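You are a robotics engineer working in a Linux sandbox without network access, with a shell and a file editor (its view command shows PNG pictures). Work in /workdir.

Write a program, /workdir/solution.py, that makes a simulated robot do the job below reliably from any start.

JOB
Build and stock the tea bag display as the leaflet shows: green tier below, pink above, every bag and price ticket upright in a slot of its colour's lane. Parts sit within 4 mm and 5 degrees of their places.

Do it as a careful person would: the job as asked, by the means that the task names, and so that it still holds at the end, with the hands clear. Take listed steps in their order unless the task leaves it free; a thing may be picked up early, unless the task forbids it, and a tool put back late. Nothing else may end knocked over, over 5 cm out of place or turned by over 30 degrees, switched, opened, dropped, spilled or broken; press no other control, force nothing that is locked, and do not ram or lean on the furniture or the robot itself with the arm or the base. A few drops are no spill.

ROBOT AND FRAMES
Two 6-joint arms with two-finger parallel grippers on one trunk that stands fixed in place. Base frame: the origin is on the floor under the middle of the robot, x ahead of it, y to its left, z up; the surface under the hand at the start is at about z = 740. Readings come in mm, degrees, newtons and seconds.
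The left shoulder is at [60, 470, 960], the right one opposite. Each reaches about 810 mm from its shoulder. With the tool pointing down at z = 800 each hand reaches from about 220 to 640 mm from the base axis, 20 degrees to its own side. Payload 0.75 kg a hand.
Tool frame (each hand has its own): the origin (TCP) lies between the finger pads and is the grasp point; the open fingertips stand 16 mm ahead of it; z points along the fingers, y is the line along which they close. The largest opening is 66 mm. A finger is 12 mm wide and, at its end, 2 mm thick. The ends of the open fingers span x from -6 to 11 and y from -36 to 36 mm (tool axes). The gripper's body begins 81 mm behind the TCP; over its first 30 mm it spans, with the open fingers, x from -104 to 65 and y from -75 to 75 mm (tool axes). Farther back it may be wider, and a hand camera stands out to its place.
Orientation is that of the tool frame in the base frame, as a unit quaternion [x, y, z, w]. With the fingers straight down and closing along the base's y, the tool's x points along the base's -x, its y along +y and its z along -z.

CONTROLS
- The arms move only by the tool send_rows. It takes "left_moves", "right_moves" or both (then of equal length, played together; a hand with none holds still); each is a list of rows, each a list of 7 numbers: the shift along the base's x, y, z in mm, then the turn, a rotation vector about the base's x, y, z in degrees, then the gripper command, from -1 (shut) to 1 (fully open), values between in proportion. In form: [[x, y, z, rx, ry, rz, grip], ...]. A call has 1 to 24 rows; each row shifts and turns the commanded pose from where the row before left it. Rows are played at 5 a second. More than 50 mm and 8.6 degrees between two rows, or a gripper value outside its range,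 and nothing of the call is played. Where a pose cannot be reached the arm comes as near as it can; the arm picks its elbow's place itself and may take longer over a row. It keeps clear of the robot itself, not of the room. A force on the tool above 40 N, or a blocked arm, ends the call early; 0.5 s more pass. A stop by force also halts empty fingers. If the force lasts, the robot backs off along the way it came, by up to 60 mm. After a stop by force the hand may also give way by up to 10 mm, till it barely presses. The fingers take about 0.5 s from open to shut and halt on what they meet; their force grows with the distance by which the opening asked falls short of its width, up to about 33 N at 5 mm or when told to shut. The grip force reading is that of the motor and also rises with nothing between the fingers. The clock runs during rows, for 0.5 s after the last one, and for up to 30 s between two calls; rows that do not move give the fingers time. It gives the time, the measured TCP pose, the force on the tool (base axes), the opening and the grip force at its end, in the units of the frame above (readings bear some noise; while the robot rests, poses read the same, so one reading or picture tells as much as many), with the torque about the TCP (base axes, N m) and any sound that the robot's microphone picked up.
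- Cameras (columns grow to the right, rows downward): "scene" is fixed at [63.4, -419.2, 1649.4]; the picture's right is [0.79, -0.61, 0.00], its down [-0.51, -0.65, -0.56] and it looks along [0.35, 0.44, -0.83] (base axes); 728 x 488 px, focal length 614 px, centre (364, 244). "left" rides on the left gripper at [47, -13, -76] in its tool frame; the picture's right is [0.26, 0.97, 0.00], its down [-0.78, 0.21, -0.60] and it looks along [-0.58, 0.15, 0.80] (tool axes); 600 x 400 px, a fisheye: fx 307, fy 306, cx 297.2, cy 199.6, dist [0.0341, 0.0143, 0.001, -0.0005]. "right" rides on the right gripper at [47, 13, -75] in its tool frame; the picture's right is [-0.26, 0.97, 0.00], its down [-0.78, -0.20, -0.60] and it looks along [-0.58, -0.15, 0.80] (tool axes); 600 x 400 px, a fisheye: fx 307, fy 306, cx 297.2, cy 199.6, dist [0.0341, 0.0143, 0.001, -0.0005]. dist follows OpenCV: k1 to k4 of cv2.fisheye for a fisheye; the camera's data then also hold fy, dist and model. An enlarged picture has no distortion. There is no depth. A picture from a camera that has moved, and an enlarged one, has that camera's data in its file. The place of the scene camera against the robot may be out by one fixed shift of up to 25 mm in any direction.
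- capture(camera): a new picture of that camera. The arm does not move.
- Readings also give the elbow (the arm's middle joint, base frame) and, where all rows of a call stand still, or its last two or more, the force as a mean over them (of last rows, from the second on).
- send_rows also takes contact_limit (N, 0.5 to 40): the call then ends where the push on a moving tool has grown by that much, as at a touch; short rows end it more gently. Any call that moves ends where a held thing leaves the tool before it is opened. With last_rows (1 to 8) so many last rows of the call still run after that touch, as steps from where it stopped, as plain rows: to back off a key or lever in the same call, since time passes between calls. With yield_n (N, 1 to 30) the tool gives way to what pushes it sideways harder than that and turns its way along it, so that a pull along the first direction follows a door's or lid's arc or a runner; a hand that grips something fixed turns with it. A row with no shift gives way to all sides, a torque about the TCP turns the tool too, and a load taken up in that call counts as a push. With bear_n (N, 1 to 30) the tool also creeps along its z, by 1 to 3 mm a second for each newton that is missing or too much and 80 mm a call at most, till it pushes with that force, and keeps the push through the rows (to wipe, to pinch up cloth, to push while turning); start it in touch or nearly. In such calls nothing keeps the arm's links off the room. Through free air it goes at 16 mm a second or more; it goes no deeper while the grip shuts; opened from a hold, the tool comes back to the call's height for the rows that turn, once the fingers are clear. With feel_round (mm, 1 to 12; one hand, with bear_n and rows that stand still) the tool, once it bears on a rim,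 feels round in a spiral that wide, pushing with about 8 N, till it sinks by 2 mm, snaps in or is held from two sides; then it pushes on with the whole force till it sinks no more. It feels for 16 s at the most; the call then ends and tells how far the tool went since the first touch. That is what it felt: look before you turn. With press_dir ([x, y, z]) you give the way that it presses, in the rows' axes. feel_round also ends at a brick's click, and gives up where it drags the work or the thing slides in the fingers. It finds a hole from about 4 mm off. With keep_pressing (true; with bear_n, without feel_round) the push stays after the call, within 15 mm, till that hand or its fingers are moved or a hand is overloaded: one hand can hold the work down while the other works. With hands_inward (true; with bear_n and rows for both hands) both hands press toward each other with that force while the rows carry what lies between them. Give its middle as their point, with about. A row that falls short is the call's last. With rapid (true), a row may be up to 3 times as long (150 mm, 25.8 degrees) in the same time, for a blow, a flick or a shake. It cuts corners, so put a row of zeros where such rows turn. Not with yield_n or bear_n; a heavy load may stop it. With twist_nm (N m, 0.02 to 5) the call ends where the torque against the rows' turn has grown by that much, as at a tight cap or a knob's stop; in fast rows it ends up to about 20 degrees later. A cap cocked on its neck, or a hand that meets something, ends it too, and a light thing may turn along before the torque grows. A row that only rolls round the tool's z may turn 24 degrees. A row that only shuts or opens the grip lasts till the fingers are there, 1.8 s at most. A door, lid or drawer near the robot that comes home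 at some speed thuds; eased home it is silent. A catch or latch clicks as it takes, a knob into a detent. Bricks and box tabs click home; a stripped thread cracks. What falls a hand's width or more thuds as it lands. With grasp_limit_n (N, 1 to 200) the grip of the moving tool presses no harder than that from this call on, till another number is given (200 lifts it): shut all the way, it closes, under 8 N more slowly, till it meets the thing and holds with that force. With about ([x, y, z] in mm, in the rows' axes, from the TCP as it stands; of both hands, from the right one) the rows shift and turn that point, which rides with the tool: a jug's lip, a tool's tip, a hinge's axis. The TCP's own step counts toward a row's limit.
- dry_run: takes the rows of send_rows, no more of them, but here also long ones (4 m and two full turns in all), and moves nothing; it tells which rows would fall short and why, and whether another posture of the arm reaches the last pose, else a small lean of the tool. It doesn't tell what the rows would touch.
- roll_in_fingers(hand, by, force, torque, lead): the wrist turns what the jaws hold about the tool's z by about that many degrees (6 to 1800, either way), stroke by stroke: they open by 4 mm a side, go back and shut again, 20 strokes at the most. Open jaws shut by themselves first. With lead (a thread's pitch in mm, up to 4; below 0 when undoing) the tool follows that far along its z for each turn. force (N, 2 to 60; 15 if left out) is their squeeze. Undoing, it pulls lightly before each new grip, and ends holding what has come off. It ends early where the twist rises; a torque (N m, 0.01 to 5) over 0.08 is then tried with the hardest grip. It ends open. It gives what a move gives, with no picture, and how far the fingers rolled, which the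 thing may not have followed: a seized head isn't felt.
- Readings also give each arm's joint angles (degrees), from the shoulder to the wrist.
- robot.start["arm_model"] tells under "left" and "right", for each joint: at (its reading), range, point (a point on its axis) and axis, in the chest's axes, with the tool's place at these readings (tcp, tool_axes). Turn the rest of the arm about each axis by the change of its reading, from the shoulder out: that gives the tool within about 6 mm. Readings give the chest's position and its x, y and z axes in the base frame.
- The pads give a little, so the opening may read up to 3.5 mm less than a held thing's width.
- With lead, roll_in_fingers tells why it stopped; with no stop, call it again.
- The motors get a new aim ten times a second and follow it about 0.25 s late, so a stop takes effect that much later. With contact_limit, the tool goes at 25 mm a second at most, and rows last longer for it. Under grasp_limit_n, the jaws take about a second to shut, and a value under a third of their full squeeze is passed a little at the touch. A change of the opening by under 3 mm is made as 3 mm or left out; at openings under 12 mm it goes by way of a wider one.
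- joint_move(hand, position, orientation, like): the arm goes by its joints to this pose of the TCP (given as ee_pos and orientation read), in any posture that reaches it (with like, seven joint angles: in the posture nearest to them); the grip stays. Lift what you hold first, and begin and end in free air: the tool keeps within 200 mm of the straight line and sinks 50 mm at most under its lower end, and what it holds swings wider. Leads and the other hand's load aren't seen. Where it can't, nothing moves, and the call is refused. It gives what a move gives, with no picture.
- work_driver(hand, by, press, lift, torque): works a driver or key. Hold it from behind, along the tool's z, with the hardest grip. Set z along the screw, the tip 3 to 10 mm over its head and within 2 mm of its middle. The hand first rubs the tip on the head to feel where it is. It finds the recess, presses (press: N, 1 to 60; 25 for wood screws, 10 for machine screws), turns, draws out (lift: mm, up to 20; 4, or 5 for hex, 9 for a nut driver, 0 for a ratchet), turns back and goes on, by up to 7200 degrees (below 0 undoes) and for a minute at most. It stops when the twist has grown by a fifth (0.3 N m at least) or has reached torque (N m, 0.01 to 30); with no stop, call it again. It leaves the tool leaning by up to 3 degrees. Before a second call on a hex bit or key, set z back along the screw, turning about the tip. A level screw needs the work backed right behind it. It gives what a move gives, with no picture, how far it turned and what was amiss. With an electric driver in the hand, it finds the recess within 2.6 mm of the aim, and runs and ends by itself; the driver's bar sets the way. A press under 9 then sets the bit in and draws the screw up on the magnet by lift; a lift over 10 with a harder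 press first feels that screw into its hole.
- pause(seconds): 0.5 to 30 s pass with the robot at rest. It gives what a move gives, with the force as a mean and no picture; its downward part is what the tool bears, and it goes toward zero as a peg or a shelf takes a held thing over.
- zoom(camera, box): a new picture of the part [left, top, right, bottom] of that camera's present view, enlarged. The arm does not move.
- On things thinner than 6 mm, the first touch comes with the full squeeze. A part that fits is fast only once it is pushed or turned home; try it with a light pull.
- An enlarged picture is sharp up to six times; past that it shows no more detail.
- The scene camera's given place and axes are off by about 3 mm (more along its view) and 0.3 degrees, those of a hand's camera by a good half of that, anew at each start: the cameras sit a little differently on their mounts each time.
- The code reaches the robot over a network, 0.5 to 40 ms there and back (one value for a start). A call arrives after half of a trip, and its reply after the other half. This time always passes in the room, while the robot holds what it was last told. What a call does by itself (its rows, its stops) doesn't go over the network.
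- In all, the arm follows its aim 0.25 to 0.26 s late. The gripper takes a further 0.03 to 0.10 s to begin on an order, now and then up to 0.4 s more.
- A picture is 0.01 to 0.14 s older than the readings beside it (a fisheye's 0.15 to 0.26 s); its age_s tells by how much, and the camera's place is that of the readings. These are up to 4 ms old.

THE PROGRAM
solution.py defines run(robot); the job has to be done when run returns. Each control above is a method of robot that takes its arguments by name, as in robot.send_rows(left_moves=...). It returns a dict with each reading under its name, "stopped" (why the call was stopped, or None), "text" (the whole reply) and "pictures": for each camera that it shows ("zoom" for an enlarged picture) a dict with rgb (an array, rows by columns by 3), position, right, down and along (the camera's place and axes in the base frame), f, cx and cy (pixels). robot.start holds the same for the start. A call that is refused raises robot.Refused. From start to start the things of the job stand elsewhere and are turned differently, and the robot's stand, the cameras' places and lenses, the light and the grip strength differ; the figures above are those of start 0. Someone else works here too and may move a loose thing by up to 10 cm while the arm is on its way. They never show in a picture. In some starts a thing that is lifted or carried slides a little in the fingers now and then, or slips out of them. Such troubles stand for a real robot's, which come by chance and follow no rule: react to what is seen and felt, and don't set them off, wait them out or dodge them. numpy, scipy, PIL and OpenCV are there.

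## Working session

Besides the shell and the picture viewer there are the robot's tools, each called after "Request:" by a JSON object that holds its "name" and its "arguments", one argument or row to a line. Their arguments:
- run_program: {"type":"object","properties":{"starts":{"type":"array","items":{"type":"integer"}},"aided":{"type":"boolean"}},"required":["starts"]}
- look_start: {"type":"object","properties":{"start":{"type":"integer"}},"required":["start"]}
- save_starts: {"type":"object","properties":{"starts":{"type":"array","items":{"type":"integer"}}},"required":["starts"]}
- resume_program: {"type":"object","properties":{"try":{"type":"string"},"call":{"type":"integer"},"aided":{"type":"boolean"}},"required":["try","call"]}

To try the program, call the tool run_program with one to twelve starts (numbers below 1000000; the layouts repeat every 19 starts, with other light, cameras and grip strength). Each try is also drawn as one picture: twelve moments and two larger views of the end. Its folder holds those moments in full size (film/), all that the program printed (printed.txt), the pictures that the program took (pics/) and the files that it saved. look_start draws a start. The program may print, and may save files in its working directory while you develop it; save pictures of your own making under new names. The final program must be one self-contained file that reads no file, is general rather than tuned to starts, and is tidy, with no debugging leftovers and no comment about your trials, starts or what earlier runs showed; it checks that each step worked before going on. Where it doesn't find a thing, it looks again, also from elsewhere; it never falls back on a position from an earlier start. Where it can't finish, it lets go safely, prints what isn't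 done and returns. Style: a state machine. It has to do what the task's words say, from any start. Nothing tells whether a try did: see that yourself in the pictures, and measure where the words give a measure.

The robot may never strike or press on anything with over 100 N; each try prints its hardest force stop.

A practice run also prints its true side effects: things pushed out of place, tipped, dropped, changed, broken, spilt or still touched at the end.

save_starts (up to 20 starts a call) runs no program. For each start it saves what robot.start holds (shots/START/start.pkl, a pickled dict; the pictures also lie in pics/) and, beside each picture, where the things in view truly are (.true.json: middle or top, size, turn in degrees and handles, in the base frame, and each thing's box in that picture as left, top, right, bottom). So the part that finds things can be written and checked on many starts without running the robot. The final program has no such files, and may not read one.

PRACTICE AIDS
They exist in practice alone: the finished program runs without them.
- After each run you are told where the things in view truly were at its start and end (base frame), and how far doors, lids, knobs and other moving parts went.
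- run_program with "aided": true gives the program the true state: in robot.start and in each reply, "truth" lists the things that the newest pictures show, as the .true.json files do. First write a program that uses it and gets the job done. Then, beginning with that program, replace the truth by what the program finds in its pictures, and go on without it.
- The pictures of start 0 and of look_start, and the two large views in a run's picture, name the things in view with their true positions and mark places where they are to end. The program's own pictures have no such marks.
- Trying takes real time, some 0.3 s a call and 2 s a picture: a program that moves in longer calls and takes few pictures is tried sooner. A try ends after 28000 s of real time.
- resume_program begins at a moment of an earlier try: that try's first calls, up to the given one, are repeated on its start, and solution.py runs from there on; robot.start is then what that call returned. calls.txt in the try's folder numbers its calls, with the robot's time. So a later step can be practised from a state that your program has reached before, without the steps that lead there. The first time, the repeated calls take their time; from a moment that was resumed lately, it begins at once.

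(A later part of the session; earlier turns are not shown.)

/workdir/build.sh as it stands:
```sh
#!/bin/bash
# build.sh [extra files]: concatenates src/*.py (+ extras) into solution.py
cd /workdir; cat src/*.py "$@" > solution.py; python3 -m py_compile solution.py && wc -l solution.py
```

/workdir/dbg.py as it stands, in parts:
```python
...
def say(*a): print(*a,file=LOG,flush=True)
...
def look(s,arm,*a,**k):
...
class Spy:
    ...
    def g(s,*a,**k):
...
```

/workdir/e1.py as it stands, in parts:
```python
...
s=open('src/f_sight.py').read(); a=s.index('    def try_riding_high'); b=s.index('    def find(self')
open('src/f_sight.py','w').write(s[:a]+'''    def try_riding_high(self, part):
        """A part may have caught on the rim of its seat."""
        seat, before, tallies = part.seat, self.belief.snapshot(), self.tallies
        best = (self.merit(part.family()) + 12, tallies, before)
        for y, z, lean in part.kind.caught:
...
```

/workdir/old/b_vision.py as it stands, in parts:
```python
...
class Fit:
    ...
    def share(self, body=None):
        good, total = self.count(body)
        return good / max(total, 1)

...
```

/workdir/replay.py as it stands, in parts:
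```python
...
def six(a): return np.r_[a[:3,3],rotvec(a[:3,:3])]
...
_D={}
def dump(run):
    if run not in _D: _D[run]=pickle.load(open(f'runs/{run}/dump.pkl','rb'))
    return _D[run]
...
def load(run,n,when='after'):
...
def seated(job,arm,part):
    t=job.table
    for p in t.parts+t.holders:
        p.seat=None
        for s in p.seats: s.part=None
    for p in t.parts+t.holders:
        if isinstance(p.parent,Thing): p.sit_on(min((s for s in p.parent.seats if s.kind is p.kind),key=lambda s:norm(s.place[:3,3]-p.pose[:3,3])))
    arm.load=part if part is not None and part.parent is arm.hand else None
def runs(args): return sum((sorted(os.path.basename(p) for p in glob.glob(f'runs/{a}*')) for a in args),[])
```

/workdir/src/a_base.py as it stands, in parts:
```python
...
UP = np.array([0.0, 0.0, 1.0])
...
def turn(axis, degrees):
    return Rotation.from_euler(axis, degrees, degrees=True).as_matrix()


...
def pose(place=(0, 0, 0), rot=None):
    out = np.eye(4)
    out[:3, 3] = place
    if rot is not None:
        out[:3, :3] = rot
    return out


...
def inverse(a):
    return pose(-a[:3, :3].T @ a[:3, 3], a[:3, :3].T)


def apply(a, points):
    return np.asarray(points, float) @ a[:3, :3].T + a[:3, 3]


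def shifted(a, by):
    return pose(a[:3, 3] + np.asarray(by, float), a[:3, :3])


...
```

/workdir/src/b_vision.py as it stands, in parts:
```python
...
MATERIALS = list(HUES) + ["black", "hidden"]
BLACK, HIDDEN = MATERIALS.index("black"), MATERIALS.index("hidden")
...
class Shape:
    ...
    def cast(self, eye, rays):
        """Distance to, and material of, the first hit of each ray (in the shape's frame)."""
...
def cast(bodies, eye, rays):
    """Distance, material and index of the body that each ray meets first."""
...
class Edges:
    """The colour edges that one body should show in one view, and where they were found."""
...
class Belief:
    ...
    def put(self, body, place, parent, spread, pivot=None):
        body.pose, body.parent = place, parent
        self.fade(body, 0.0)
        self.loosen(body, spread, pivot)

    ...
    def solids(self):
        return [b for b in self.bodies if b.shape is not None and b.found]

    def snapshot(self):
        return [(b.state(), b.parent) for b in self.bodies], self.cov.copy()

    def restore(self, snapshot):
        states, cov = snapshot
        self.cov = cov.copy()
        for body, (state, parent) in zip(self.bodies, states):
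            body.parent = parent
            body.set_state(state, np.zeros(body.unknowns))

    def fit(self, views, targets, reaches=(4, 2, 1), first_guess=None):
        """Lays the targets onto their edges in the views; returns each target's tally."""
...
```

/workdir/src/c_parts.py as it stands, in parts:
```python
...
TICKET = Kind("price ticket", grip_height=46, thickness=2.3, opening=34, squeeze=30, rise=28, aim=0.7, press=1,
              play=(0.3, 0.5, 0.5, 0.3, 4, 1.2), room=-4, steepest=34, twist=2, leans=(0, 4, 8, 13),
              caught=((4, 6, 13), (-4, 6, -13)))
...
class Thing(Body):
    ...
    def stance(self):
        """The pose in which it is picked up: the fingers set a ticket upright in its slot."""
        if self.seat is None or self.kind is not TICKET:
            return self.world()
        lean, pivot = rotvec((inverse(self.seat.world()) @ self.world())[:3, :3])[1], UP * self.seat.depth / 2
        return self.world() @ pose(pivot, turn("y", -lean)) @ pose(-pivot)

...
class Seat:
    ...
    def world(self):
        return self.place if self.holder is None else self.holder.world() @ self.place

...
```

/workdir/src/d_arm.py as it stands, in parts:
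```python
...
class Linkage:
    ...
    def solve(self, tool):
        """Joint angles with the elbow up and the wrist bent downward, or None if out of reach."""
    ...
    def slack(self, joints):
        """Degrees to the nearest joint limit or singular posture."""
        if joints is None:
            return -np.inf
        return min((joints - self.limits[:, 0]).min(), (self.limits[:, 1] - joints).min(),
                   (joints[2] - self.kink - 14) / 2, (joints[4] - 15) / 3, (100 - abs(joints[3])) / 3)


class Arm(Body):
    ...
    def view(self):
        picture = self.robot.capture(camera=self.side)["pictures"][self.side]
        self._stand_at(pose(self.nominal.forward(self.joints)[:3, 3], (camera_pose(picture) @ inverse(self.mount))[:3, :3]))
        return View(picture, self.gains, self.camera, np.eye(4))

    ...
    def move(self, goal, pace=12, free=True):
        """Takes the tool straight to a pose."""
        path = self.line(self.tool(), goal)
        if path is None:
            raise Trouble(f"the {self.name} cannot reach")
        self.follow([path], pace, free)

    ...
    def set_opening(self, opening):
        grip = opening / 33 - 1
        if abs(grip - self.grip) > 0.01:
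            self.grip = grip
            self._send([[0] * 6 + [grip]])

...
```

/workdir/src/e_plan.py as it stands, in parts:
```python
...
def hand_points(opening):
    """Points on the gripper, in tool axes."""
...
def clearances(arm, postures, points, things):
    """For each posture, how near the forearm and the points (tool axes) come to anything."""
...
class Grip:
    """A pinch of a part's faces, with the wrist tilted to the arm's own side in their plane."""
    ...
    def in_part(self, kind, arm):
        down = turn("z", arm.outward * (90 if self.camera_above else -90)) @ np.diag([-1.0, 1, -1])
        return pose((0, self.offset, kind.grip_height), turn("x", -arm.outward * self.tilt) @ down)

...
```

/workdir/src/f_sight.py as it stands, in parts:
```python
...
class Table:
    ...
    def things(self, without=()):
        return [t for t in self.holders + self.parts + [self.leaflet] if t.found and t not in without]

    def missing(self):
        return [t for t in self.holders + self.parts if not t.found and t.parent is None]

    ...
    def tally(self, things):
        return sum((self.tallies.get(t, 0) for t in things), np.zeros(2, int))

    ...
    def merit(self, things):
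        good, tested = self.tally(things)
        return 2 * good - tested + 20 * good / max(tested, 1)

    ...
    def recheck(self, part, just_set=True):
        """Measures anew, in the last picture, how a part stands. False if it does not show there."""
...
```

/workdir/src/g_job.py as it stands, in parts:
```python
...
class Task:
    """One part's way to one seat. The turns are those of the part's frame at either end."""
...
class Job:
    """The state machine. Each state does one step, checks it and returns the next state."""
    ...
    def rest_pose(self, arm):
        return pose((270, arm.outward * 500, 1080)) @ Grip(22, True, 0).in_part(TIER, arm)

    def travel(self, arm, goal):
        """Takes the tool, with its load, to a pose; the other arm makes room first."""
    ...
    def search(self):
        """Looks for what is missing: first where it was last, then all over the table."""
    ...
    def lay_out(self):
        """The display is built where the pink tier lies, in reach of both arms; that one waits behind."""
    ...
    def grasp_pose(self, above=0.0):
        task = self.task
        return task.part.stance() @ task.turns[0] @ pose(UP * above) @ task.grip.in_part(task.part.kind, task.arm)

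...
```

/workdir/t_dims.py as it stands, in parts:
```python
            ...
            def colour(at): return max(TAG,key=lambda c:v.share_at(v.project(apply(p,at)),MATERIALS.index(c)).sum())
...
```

View /workdir/m.png

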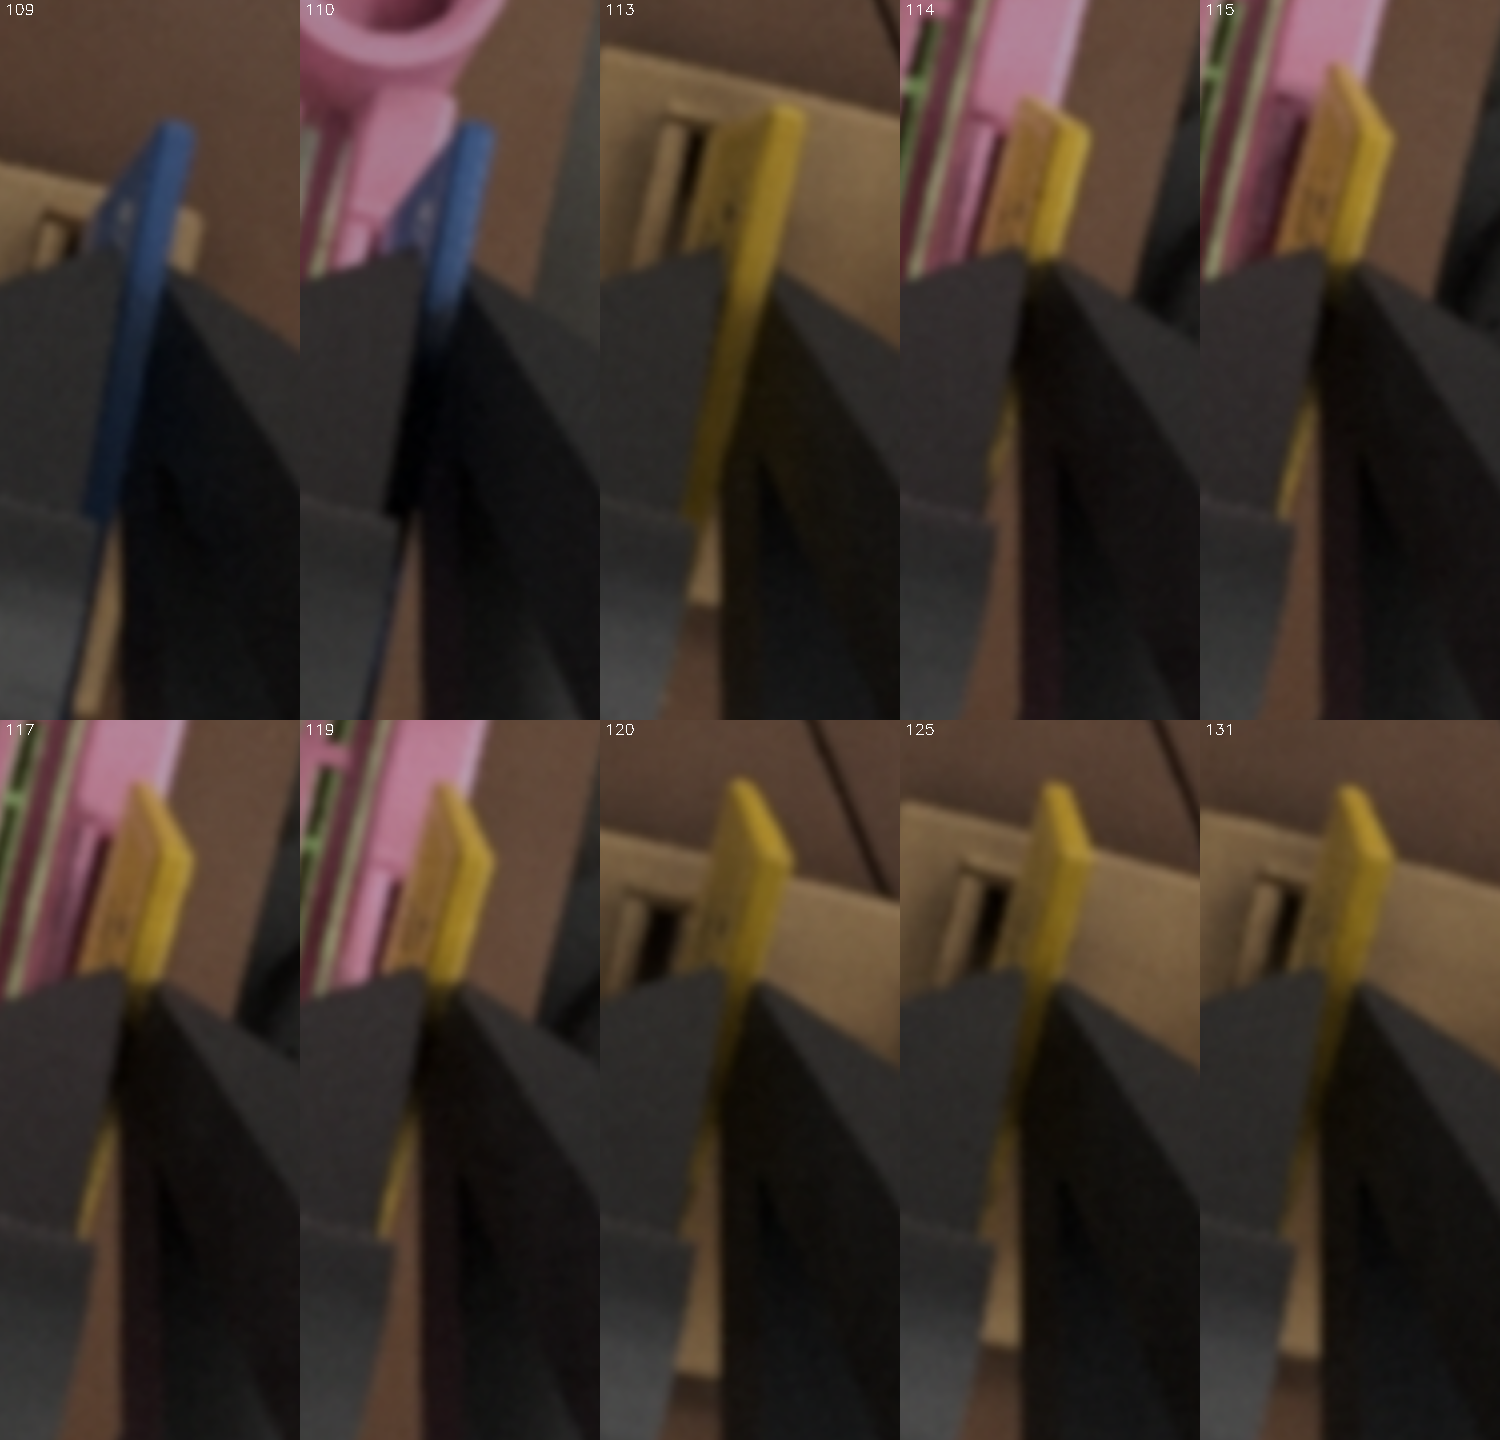

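```bash
cd /workdir && cat > t_sw.py <<'E'
from replay import *
import time
def swivels(t,part,gain=0):
    before,tallies=t.belief.snapshot(),t.tallies
    pivot=UP*(part.kind.grip_height-8); start=part.pose; out=[]
    for down in (0,5,10):
        for ang in (-30,-20,-10,0,10,20,30):
            t.belief.restore(before); t.tallies=tallies
            t.belief.put(part,start@pose(pivot-UP*down,turn('x',ang))@pose(-pivot),part.parent,(0.2,3,3,5,0.3,0.3),pivot)
            t.tallies=tallies|t.belief.fit([t.view],[part],(4,2,1.5))
            d=inverse(start@pose(pivot))@part.pose@pose(pivot)
            out.append((t.merit([part]),t.tally([part]),six(d)[1:4],down,ang))
    t.belief.restore(before); t.tallies=tallies
    return sorted(out,key=lambda o:-o[0])
for run in runs(sys.argv[1:]):
  for n,L in enumerate(dump(run)['looks']):
    if L['state'] not in('lift','align') or 'ticket' not in L['names'][L['part']]: continue
    job,arm,part=load(run,n,'after'); seated(job,arm,part); t=job.table
    if arm.load is None: continue
    e=Edges(t.view,part,t.belief.solids()); e.search(1.5); t.tallies={part:e.tally()}
    m=t.merit([part]); t0=time.time(); o=swivels(t,part)
    if o[0][0]>m+5 and (abs(o[0][2][2])>3 or abs(o[0][2][1])>3):
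        print(run[1:3],run[9:],n,L['state'][0],part.colour[0],t.tally([part]),f'{m:.0f} ->',*[f'| {x[0]:.0f} {x[1]} {x[2].round(1)}' for x in o[:3]],f'{time.time()-t0:.1f}s')
E
timeout 550 ./py t_sw.py 028 027
```

```text
28 124 113 l y [14 35] 1 -> | 7 [16 34] [-0.6 -3.   6.5] | 7 [15 32] [ 0.5 -4.   0.1] | 5 [16 36] [-0.6  0.1  7.3] 0.3s
28 124 114 a y [ 1 24] -21 -> | -3 [ 8 25] [  0.7 -11.1  -8.9] | -3 [ 7 23] [ 0.2 -9.5 -0.5] | -4 [ 7 24] [ 1.1 -8.3 -8.1] 0.3s
28 124 115 a y [ 1 22] -19 -> | 9 [10 21] [ 1.5 -6.3  0.7] | 4 [ 9 22] [ 1.3 -8.6 -1.3] | 2 [ 7 19] [ 1.7 -3.2  2.6] 0.4s
28 124 116 a y [ 0 23] -23 -> | 9 [10 21] [ 1.8 -6.3  0.8] | 3 [ 8 21] [ 1.6 -8.5 -1.2] | 2 [ 7 19] [ 1.7 -3.3  2.5] 0.4s
28 124 117 a y [ 2 21] -15 -> | 6 [ 9 21] [ 0.7 -7.8 -1.5] | 2 [ 7 19] [ 2.1 -5.2 -0.1] | 1 [ 6 18] [ 1.8 -2.5  1.9] 0.4s
28 124 118 a y [ 4 20] -8 -> | 2 [13 32] [ -2.5  -9.4 -18.4] | 2 [10 26] [ -2.4  -6.5 -13.8] | 1 [11 29] [ -2.8  -8.7 -15.2] 0.4s
28 124 119 a y [ 5 19] -4 -> | 7 [ 8 18] [ 2.7 -4.3 -1.1] | 4 [ 6 16] [ 2.2 -1.2  0.7] | 3 [12 29] [ -2.3  -6.1 -17.6] 0.4s
28 124 120 a y [ 7 28] -9 -> | 25 [19 27] [ -2.8  -9.5 -17.4] | 21 [18 28] [ -3.3  -9.3 -14.9] | 18 [18 30] [ -2.6  -6.9 -16. ] 0.3s
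28 124 121 a y [ 7 30] -11 -> | 20 [16 25] [ -2.9  -8.7 -14.1] | 17 [16 27] [ -2.8  -6.4 -12.9] | 17 [16 27] [ -2.5  -9.  -16.9] 0.3s
28 124 122 a y [ 7 29] -10 -> | 20 [17 27] [ -3.3  -8.2 -14.8] | 5 [12 28] [ -1.8  -5.8 -18.5] | 3 [11 27] [ -2.9  -5.8 -12.4] 0.3s
28 124 123 a y [ 7 29] -10 -> | 3 [13 31] [ -0.5  -4.  -20.5] | 3 [12 29] [ -3.5  -8.1 -13.9] | 1 [12 31] [ -3.   -9.  -19.4] 0.3s
28 124 124 a y [ 6 29] -13 -> | 6 [13 29] [ -1.1  -4.1 -18.9] | 5 [13 30] [  0.1  -0.4 -18.9] | 3 [13 31] [ -1.6  -0.3 -14.4] 0.3s
28 124 126 a y [ 7 25] -5 -> | 9 [12 25] [ -3.   -7.7 -16.3] | 6 [11 25] [-2.3  0.   7.5] | 6 [11 25] [ -2.5  -6.1 -18.5] 0.3s
28 124 127 a y [ 8 28] -6 -> | 18 [17 28] [ -1.9  -5.7 -16.5] | 13 [15 28] [ -2.5  -7.7 -15.5] | 11 [15 29] [ -1.4  -1.7 -14.6] 0.3s
28 124 128 a y [ 7 25] -5 -> | 13 [12 22] [ -3.   -7.5 -15.8] | 7 [12 26] [ -2.2  -8.3 -21. ] | 4 [11 26] [-2.5  0.3  7.5] 0.3s
28 124 129 a y [ 8 29] -7 -> | 10 [14 28] [ -2.6  -7.6 -15.7] | 7 [14 30] [ -2.2  -5.4 -15. ] | 7 [13 28] [ -0.5  -0.5 -16.5] 0.3s
28 124 130 a y [ 6 28] -12 -> | 10 [14 28] [ -2.3  -7.8 -19. ] | 10 [13 26] [ -3.   -7.3 -14.6] | 7 [14 30] [ -2.6  -5.4 -14.3] 0.3s
28 124 131 a y [ 8 28] -6 -> | 11 [15 29] [ -2.6  -7.5 -16.2] | 10 [13 26] [ -2.2  -8.  -19.4] | 6 [13 29] [-2.6  0.6  8.2] 0.3s
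28 125 99 l b [10 12] 25 -> | 33 [13 13] [-0.7 -2.6  5.5] | 31 [11 11] [ 0.1 -3.  -0.6] | 22 [10 13] [ 0.1 -0.9  0.9] 0.3s
28 125 103 l r [11 22] 10 -> | 24 [11 14] [ 0.4 -5.1 -2.2] | 21 [12 17] [ 2.2 -2.6 -0.2] | 21 [17 26] [-0.1 -1.1  7.5] 0.3s
28 126 100 a b [14 19] 24 -> | 38 [18 18] [ 0.7 -0.6 -6.2] | 37 [17 17] [ 0.4 -2.3 -5.9] | 34 [16 17] [ 0.  -2.  -1.4] 0.4s
28 126 105 a r [ 9 28] -4 -> | 10 [14 28] [-1.4 -4.6  8.4] | 9 [14 29] [ 0.2 -2.3  0. ] | 7 [15 32] [ 0.1  1.5 -0.6] 0.4s
28 128 102 l r [12 26] 7 -> | 14 [14 25] [-0.3 -0.9  7.3] | 11 [12 23] [ 0.2 -8.2 -0.6] | 11 [13 25] [-1.2 -3.6  7.6] 0.3s
28 128 111 a y [ 9 27] -2 -> | 6 [12 27] [-0.3 -2.6 -9.9] | 4 [11 26] [ 0.3 -0.1 -2.9] | 3 [ 9 23] [ -0.3  -5.4 -13.5] 0.4s
28 129 109 a b [22 39] 16 -> | 23 [24 38] [ 0.  -1.9  3.4] | 21 [23 37] [-0.1 -0.5  7.4] | 20 [24 40] [-0.  -3.5  7.1] 0.4s
28 130 97 l b [10 16] 16 -> | 28 [11 12] [-0.5 -1.6  3.9] | 18 [10 15] [-0.  -0.3 -0.4] | 18 [10 15] [-0.2 -2.3 -0.7] 0.3s
28 131 119 a y [10 39] -14 -> | -1 [15 39] [ 0.3 -3.3  0.8] | -8 [12 38] [-0.2 -0.3 -7.6] | -8 [14 43] [-0.7 -2.6  8.2] 0.4s
28 135 101 a b [2 9] -1 -> | 8 [ 5 11] [ 0.1 -1.   8.1] | 8 [ 5 11] [ 0.6 -4.8  0.2] | 6 [ 5 12] [-0.1 -1.4  1.7] 0.4s
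28 135 105 l y [10 22] 7 -> | 21 [13 19] [ 0.2 -5.6 -0.5] | 16 [11 18] [-0.5 -2.8  5.8] | 16 [12 20] [ 0.2 -3.8 -0.4] 0.3s
28 135 109 l r [10 19] 12 -> | 18 [10 15] [ 0.4 -1.2  7.9] | 18 [11 17] [0.1 0.8 7.8] | 16 [10 16] [0.1 0.3 3.7] 0.3s
28 135 110 a r [10 23] 6 -> | 13 [12 22] [0.1 1.1 6.6] | 13 [12 22] [ 1.9 -1.6  0.1] | 11 [12 23] [ 0.5 -0.5  6.1] 0.4s
27 114 104 l b [20 22] 36 -> | 44 [24 24] [-0.2 -0.5  3.6] | 44 [24 24] [-0.3 -2.   2.7] | 41 [23 24] [-0.1 -1.9  1. ] 0.3s
27 114 113 a y [17 28] 18 -> | 27 [21 29] [ 0.6 -1.8  3.3] | 27 [22 31] [-0.4 -0.6 -7.5] | 22 [18 27] [ 1.2 -3.7 -2.7] 0.4s
27 115 98 a r [ 3 28] -20 -> | -11 [ 8 32] [ 0.6 -1.5 -9.9] | -11 [ 8 32] [ 0.1 -4.5  0. ] | -13 [ 6 29] [ 0.3 -0.3  0.3] 0.3s
27 115 103 a b [ 7 12] 14 -> | 21 [ 9 12] [ 1.  -3.1 -3. ] | 19 [ 9 13] [ 0.4  1.2 -1.6] | 10 [ 5 10] [  0.1   0.8 -10. ] 0.4s
27 116 101 l b [18 23] 29 -> | 36 [20 22] [-0.9 -3.8  6.6] | 34 [21 25] [-0.4 -2.2  5.3] | 32 [21 26] [-0.6 -0.8  4.4] 0.3s
27 116 106 l y [14 31] 6 -> | 17 [13 21] [ 0.  -5.  -0.4] | 11 [15 29] [ 0.1 -2.6 -0.4] | 9 [13 27] [-0.7 -0.1  6.8] 0.3s
27 116 107 a y [11 31] -2 -> | 10 [13 26] [-0.  -4.7 -1.9] | 6 [13 29] [-0.1 -1.   1. ] | 6 [12 27] [-0.1 -3.  -1.2] 0.4s
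27 116 110 l r [ 7 31] -12 -> | 7 [11 24] [ 1.9 -6.6  0.5] | 5 [12 28] [-0.2 -3.7  6.7] | 5 [12 28] [-0.2 -5.9  7. ] 0.3s
27 116 111 a r [13 32] 2 -> | 10 [15 30] [-0.1 -4.1 -9.1] | 6 [12 27] [-0.1 -2.7 -1.1] | 5 [13 30] [ 1.7 -0.9  0.9] 0.5s
27 117 102 l y [15 27] 14 -> | 26 [20 28] [-0.1 -0.5  3.1] | 25 [20 29] [ 0.  -2.4  2.4] | 20 [17 27] [ 1.3 -3.9 -3.4] 0.3s
27 119 114 a r [ 7 29] -10 -> | 3 [12 29] [0.  0.4 3.4] | 2 [11 28] [-0.1  0.4  9.4] | -1 [10 28] [ 0.2 -0.1 17.3] 0.4s
27 119 119 l b [ 9 19] 8 -> | 36 [20 22] [-0.7  3.2 11.8] | 31 [20 25] [-1.9  2.9 16.9] | 23 [15 21] [ 0.  -0.6  9.7] 0.4s
27 119 120 a b [10 20] 10 -> | 33 [20 24] [-1.7  3.  16.6] | 29 [17 21] [-0.7  3.  12. ] | 19 [14 22] [ 0.1 -0.5  9.1] 0.4s
27 122 98 a b [10 22] 7 -> | 30 [18 22] [ 0.4 -3.6 -0.7] | 24 [14 19] [ 0.4 -1.4 -0.4] | 20 [14 21] [ 0.7 -6.2 -1.5] 0.4s
27 122 101 l y [22 30] 29 -> | 40 [25 28] [ 0.3 -4.8 -2.6] | 36 [24 29] [ 0.3 -2.5 -1.5] | 33 [22 27] [ 0.7 -1.4 -3.8] 0.3s
27 123 106 l r [11 19] 15 -> | 26 [14 18] [ 0.3 -3.5 -1.7] | 22 [13 18] [ 0.4 -1.4 -1.5] | 21 [13 19] [-1.6  0.1  7.4] 0.3s
27 123 107 a r [12 22] 13 -> | 20 [16 25] [-1.9  0.9  6.6] | 20 [16 25] [-1.9 -1.3  5.3] | 11 [11 21] [ 0.2 -1.9 -1.1] 0.4s
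27 123 111 a y [ 9 31] -7 -> | 1 [11 29] [ 0.  -4.5 -3. ] | -1 [11 30] [ 0.1 -2.3 -1.9] | -2 [10 29] [-0.2 -3.7 -9.8] 0.4s
```

```bash
cd /workdir && d=runs/028_start127; n=$(grep -n "passed its limit" $d/log.txt | head -1 | cut -d: -f1); sed -n "$((n-32)),$((n+30))p" $d/log.txt | cut -c1-220
```

```text
TASK right pink tier from [356.1  10.9 740. ] to [521.2  -1.3 740. ] Grip(tilt=28, camera_above=True, offset=-11) cost 5.2 t=106.7
   move c64 r by [ -20.3   27.4 -138.7] off [ 1.2 -0.7 -0.9  0.1  0.3 -0.3] f [-4.5 -7.8  1.9] o 43.0 
   look 16 c65 0.1s hand [-0.1  0.5 -0.7 -0.1 -0.1 -0. ] all [253 328] part [243 310] seat [356.4  11.1 740.    0.    0.   -0.8] 
  grasp c65
   move c66 r by [ -0.9   0.5 -30.8] off [-0.9 -0.2 -0.3  0.   0.1  0.1] f [0.9 1.4 3.1] o 43.0 
   opening 29.8 32.8
  check_grip c67
   look 17 c68 0.2s hand [-0.5  0.1  0.1  0.1 -0.   0.1] all [211 264] part [200 253] inhand [-0.   0.3  0.4  0.   0.1 -0. ] sd [0.2 0.5 0.5] 
  lift c68
   move c69 r by [-0. -0. 32.] off [-1.1 -0.8 -2.2 -0.4  0.   0.3] f [ 0.6  0.3 -6.3] o 29.8 
   look 18 c70 0.2s hand [-0.  -0.  -0.1  0.1  0.  -0. ] all [209 267] part [199 257] inhand [-0.1  0.2  0.2  0.3  0.1 -0.1] sd [0.2 0.5 0.5] 
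   move c73 r by [ -83.8 -499.3  310.1] off [-3.1  0.3  0.9 -0.6 -0.2 -0.4] f [ 5.1 -1.5  0.7] o 29.8 
TASK left green tier from [552.3   1.5 740. ] to [377.2  -1.3 740. ] Grip(tilt=45, camera_above=True, offset=0) cost 11.1 t=130.5
   move c77 l by [ 284.6 -499.5 -306.4] off [ 0.4  0.6  1.8 -0.1 -0.2  0.1] f [-11.    8.1   2.6] o 43.0 
   look 19 c78 0.3s hand [-1.2  2.1  0.8  0.3 -0.3 -0.1] all [181 217] part [156 190] seat [553.4   1.8 740.    0.    0.    2.3] 
  grasp c78
   move c79 l by [ 1.9 -2.4 -2.7] off [ 0.3  0.9 -0.8  0.2  0.1  0.2] f [-11.8   7.3   1.7] o 43.0 
   move c80 l by [ -0.3  -0.9 -31.2] off [ 1.4  1.   0.  -0.  -0.   0.3] f [-12.6   8.7   4.4] o 42.9 
   move c81 l by [-1.5 -0.8  0.2] off [ 0.1  1.4 -0.2 -0.   0.2  0.1] f [ 6.6 -4.3 -2.8] o 42.7 
   opening 29.9 32.6
  check_grip c82
   look 20 c83 0.2s hand [-0.4 -0.5 -0.6  0.  -0.1 -0. ] all [124 162] part [110 145] inhand [-0.  -1.6  0.3 -0.3  0.1 -0.1] sd [0.2 0.5 0.5] 
  lift c83
   move c84 l by [ 0. -0. 32.] off [ -4.4   1.  -15.5   1.    0.9  -0.4] f [13.7 -9.4 -7.5] o 29.9 
   look 21 c85 0.2s hand [-0.  0. -0. -0. -0. -0.] all [156 205] part [141 188] inhand [ 0.  -1.6  0.3 -0.6  0.1 -0.1] sd [0.3 0.5 0.5] 
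  carry c85
   move c88 l by [-171.3   -3.4   -1. ] off [-1.5  0.8 -7.7  0.4  0.6  0.1] f [ 6.3 -6.3 -7. ] o 29.9 
  align c88
   look 22 c89 0.2s hand [ 0. -0. -0. -0.  0. -0.] all [139 181] part [139 181] inhand [-0.  -1.6  0.3 -0.7  0.1 -0.1] sd [0.2 0.5 0.5] 
  insert c89
   move c90 l by [  1.3  -0.4 -10.8] off [-0.3 -1.9  1.8 -0.3  0.4 -0. ] f [-4.9  7.2  8.2] o 29.9 
  release c90
   REPLY send_rows ['stops so far: 1, the hardest at 40 N', 'stopped in row 1 (left hand): the force on the tool passed its limit at 40 N (the readings are from after the stop); the commanded pose is now the measured one
!Trouble('the left arm was stopped: stopped in row 1 (left hand): the force on the tool passed its limit at 40 N (the readings are from after the stop); the commanded pose is now the measured one')
  recover c91
   REPLY pause ['stops so far: 1, the hardest at 40 N'] None
   REPLY send_rows ['stops so far: 1, the hardest at 40 N'] None
   move c93 l by [-0. -0. 35.] off [-2.4  0.7 -3.2  0.   0.5 -0. ] f [ 5.4 -4.7 -4.9] o 43.4 
   REPLY joint_move ['stops so far: 1, the hardest at 40 N'] None
   REPLY send_rows ['stops so far: 1, the hardest at 40 N'] None
   REPLY send_rows ['stops so far: 1, the hardest at 40 N'] None
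   move c96 l by [-105.   500.4  309.2] off [-2.3 -0.9  2.9  0.5 -0.9 -0.1] f [ 3.7 -0.7  2.7] o 43.4 
   REPLY joint_move ['stops so far: 1, the hardest at 40 N'] None
   REPLY send_rows ['stops so far: 1, the hardest at 40 N'] None
   move c98 r by [ 5.  -0.1  0.1] off [ 0.1 -0.1 -2.8 -0.1  0.2 -0.3] f [-4.9  1.3 -6.3] o 29.8 
TASK left green tier from [377.2  -1.3 740. ] to [377.2  -1.3 740. ] Grip(tilt=15, camera_above=True, offset=0) cost 3.2 t=177.6
   REPLY joint_move ['stops so far: 1, the hardest at 40 N'] None
   REPLY send_rows ['stops so far: 1, the hardest at 40 N'] None
   REPLY send_rows ['stops so far: 1, the hardest at 40 N'] None
   move c101 l by [ 109.8 -500.4 -310.5] off [ 1.5 -1.2  0.2 -0.3 -0.2  0.1] f [-2.5  3.4  1.8] o 43.4 
   look 23 c102 0.1s hand [-0.4  0.9  2.7 -0.1 -0.2  0. ] all [233 272] part [206 243] seat [-0.5 -0.2  0.   0.   0.   0.2] 
  carry c102
   REPLY joint_move ['stops so far: 1, the hardest at 40 N'] None
   REPLY send_rows ['stops so far: 1, the hardest at 40 N'] None
   REPLY send_rows ['stops so far: 1, the hardest at 40 N'] None
   move c105 l by [-107.9  501.8  305.1] off [-1.  -0.4  2.   0.5 -0.3  0.3] f [4.6 0.6 2.6] o 43.4 
   REPLY joint_move ['stops so far: 1, the hardest at 40 N'] None
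   REPLY send_rows ['stops so far: 1, the hardest at 40 N'] None
   REPLY send_rows ['stops so far: 1, the hardest at 40 N'] None
   move c108 r by [ 248.9  487.3 -323.8] off [-1.3 -0.5 -4.1 -0.4  0.3 -0.1] f [ 2.6  1.7 -0.2] o 29.8 
  align c108
   look 24 c109 0.3s hand [ 0.3  0.6 -0.3  0.1 -0.1  0. ] all [214 295] part [186 225] inhand [-0.1  0.4 -0.2 -0.1 -0.3 -0.1] sd [0.2 0.5 0.5] BAD green tier[28 70]
  insert c109
```

```bash
cd /workdir && cat > t_mk.py <<'E'
from replay import *
out=[]
for run in runs(sys.argv[2:]):
  try: D=dump(run)
  except Exception as e: print(run,e); continue
  for n,L in enumerate(D['looks']):
    if L['state'] not in('lift','align','examine') or L['part'] is None or 'ticket' not in L['names'][L['part']]: continue
    job,arm,part=load(run,n,'after'); seated(job,arm,part); t=job.table; v=t.view
    if arm.load is None: continue
    x0,x1,y0,y1=240,360,20,200
    px=np.stack(np.meshgrid(np.arange(x0,x1),np.arange(y0,y1)),-1).reshape(-1,2)
    rays=v.rays(px); eye=v.pose()[:3,3]
    _,mat,_=cast([b for b in t.belief.solids() if b is not part],eye,rays)
    W=inverse(part.world())
    out.append(dict(run=run,n=n,state=L['state'],side=arm.side,colour=part.colour,image=v.image[y0:y1,x0:x1].astype(np.float16),light=v.light,share=v.share[y0:y1,x0:x1].astype(np.float16),mat=mat.astype(np.int8),eye=apply(W,eye),rays=(rays@W[:3,:3].T).astype(np.float32),pose=part.pose))
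  _D.clear()
pickle.dump(out,open(sys.argv[1],'wb')); print(len(out))
E
sed -i 's/^from replay import \*/from replay import *\nfrom replay import _D/' t_mk.py
(timeout 560 ./py t_mk.py held_a.pkl 028 027 023 > a.txt 2>&1 &) ; timeout 560 ./py t_mk.py held_b.pkl 022 021 > b.txt 2>&1; sleep 45; cat a.txt b.txt; ls -la held_*.pkl
```

```text
246
163
-rw-r--r-- 1 agent agent 186087578 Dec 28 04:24 held_a.pkl
-rw-r--r-- 1 agent agent 123302060 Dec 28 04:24 held_b.pkl
```

```bash
cd /workdir && cat > t_gal.py <<'E'
from replay import *
D=pickle.load(open('held_a.pkl','rb'))
rng=np.random.default_rng(1)
D=[d for d in D if d['state']=='align']
pick=[D[i] for i in rng.choice(len(D),24,replace=False)]
ims=[]
for d in pick:
    im=np.clip(d['image'].astype(np.float32)*min(200/d['light'],1.6),0,255).astype(np.uint8)[50:140,35:95]
    sh=(d['share'][50:140,35:95,MATERIALS.index(d['colour'])].astype(np.float32)*255).astype(np.uint8)
    bl=(d['share'][50:140,35:95,BLACK].astype(np.float32)*120).astype(np.uint8)
    im=np.hstack([im,np.dstack([sh,sh,np.maximum(sh,bl)])]); im=cv2.resize(im,None,fx=2.2,fy=2.2,interpolation=cv2.INTER_CUBIC)
    cv2.putText(im,f"{d['run'][9:]} {d['n']}",(4,14),0,.5,(255,255,255)); ims.append(im)
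cv2.imwrite('m.png',np.vstack([np.hstack(ims[i:i+6]) for i in range(0,24,6)])[...,::-1])
E
./py t_gal.py
```

```text
(no output)
```

View /workdir/m.png

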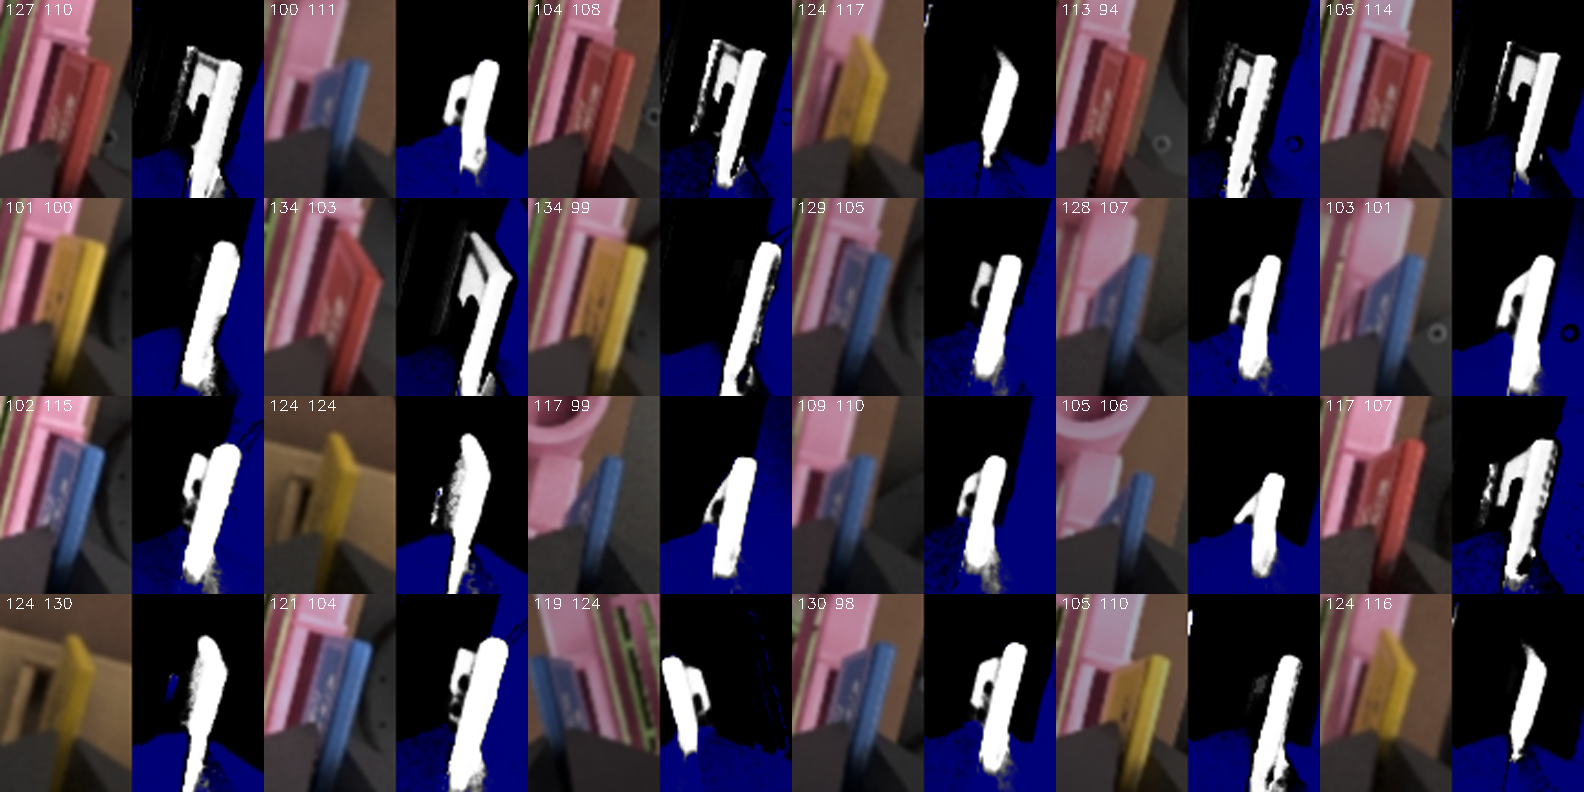

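```bash
cd /workdir && sed -n 80,120p dbg.py; cat resume.py; cat > exp4.py <<'E'

# ---- experiment: tickets held in known ways, seen against plain backgrounds
def exam(s):
    CUR['state']='examine'
    arm=s.task.arm
    for goal in (s.rest_pose(arm), shifted(s.rest_pose(arm),(-50,-arm.outward*60,-60))):
        s.travel(arm,goal); s.table.view=arm.view()
        part=arm.load; v=s.table.view; v.rays((0,0))
        EXAM.append(dict(side=arm.side,colour=part.colour,image=v.image.astype(np.float16),share=v.share[...,[MATERIALS.index(part.colour),BLACK]].astype(np.float16),light=v.light,cam=arm.camera.pose,pose=part.pose,focal=v.focal,centre=v.centre,dist=v.dist,tilt=s.task.grip.tilt,gh=part.kind.grip_height))
        pickle.dump(EXAM,open('exam.pkl','wb'))
    return s.carry
EXAM=[]; PLAN=[]
def xchoose(s):
    tb=s.table
    if tb.missing(): return s.search
    if s.front is None:
        s.lay_out(); rng=np.random.default_rng(int(s.arms[0].joints[0]*100)%1000)
        tk=[p for p in tb.parts if p.kind is TICKET]
        for i,(tilt,gh) in enumerate(zip(rng.permutation([-8,0,8,15,28,42]),rng.permutation([46,46,49,52,53,54]))): PLAN.append((tk[i%3],int(tilt),int(gh),int(rng.integers(-3,4))))
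    while PLAN:
        part,tilt,gh,off=PLAN.pop()
        object.__setattr__(TICKET,'grip_height',gh)
        arm=s.arms[0]; g=Grip(tilt,True,off)
        tool=part.stance()@g.in_part(TICKET,arm)
        if min(arm.link.slack(arm.link.solve(t)) for t in (tool,shifted(tool,UP*28)))<1.5 or clearances(arm,[arm.link.solve(tool)],hand_points(34),tb.things([part]))[0]<-3: say('skip',tilt); continue
        s.task=Task(arm,part,part.seat,g,(np.eye(4),np.eye(4)),1.0,part.seat); part.checked=False
        return s.xapproach
    return s.finish
def xapproach(s):
    arm,part=s.task.arm,s.task.part
    arm.set_opening(part.opening); s.travel(arm,s.grasp_pose(part.kind.rise)); s.table.look(arm); s.table.recheck(part,just_set=False)
    return s.grasp
def xlift(s):
    arm,part=s.task.arm,s.task.part
    arm.move(shifted(arm.tool(),UP*part.kind.rise),10)
    return s.exam
Job.choose,Job.xapproach,Job.lift,Job.exam=xchoose,xapproach,xlift,exam
E
./build.sh dbg.py exp4.py
```

```text
    def persistent_id(s,o):
        if isinstance(o,Kind): return ('kind',o.name)
        if isinstance(o,Spy): return ('robot',0)
        if isinstance(o,(View,Edges,Shape,types.MethodType)): return ('none',0)
        if isinstance(o,np.ndarray) and o.size>10000: return ('f32',o.astype(np.float32).tobytes(),o.shape)
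class Un(pickle.Unpickler):
    def persistent_load(s,k):
        return {x.name:x for x in(BAG,POST,TICKET,TIER)}[k[1]] if k[0]=='kind' else s.robot if k[0]=='robot' else np.frombuffer(k[1],np.float32).reshape(k[2]).astype(float) if k[0]=='f32' else None
def snap(job,name):
    module(); b=io.BytesIO(); Pk(b).dump(job); DUMP.setdefault('snaps',[]).append((CUR['n'],name,zlib.compress(b.getvalue(),1)))
def unsnap(data,robot):
    module(); u=Un(io.BytesIO(zlib.decompress(data))); u.robot=robot; job=u.load(); t=job.table; t0=Table()
    for a,b in zip(t.holders+t.parts+[t.leaflet],t0.holders+t0.parts+[t0.leaflet]):
        a.hull,a.shape,a.marks=b.hull,b.shape,b.marks
        for k,v in b.__dict__.items(): a.__dict__.setdefault(k,v)
        if a.kind in(BAG,TICKET) and a.colour: a.shape=part_shape(a.kind,a.colour)
    return job
def run(robot):
    t0=time.time(); DUMP['start']={k:v for k,v in robot.start.items()}; spy=Spy(robot)
    if 'RESUME' in globals():
        n,name,data,DUMP['start']=pickle.loads(base64.b64decode(RESUME)); job=unsnap(data,spy); CUR['n']=n; CUR['r']=robot.start
        for k,v in EXTRA.items(): job.__dict__.setdefault(k,v)
        first=lambda:getattr(job,name)
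    else: job=Job(spy); first=None
    CUR['job']=job
    try: job.run(first() if first else job.survey)
    except Exception as e:
        say('!'+repr(e)); say('#'+traceback.format_exc().replace('\n','\n#')); print('EXC',CUR['state'],repr(e))
    try:
        if CUR['state']!='finish': robot.pause(seconds=1); robot.capture(camera='scene'); robot.capture(camera=job.task.arm.side)
    except Exception: pass
    for a in job.arms: say(a.side,np.array2string(a.link.errors,precision=2),six(inverse(a.mount)@a.camera.pose),np.array2string(a.extra_lag.ravel(),precision=2))
    say('real',time.time()-t0,'cpu',time.process_time()); pickle.dump(DUMP,open('dump.pkl','wb'))
"""resume.py RUN CALL [state] [EXTRA]: builds a dev solution that starts from the snapshot at/after that call"""
import sys,pickle,base64,os
D=pickle.load(open(f'runs/{sys.argv[1]}/dump.pkl','rb')); c=int(sys.argv[2])
n,name,data=next(s for s in D['snaps'] if s[0]>=c)
st={k:v for k,v in D['start'].items() if k!='truth'}; st['pictures']={h:dict(st['pictures'][h],rgb=st['pictures'][h]['rgb'][::8,::8].copy()) for h in('left','right')}
name=sys.argv[3] if len(sys.argv)>3 else name
open('/tmp/res.py','w').write(f"\nRESUME={base64.b64encode(pickle.dumps((n,name,data,st))).decode()!r}\nEXTRA={sys.argv[4] if len(sys.argv)>4 else '{}'}\n")
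os.system('./build.sh dbg.py /tmp/res.py '+os.environ.get('MORE','')); print('call',n,name)
2088 solution.py
```

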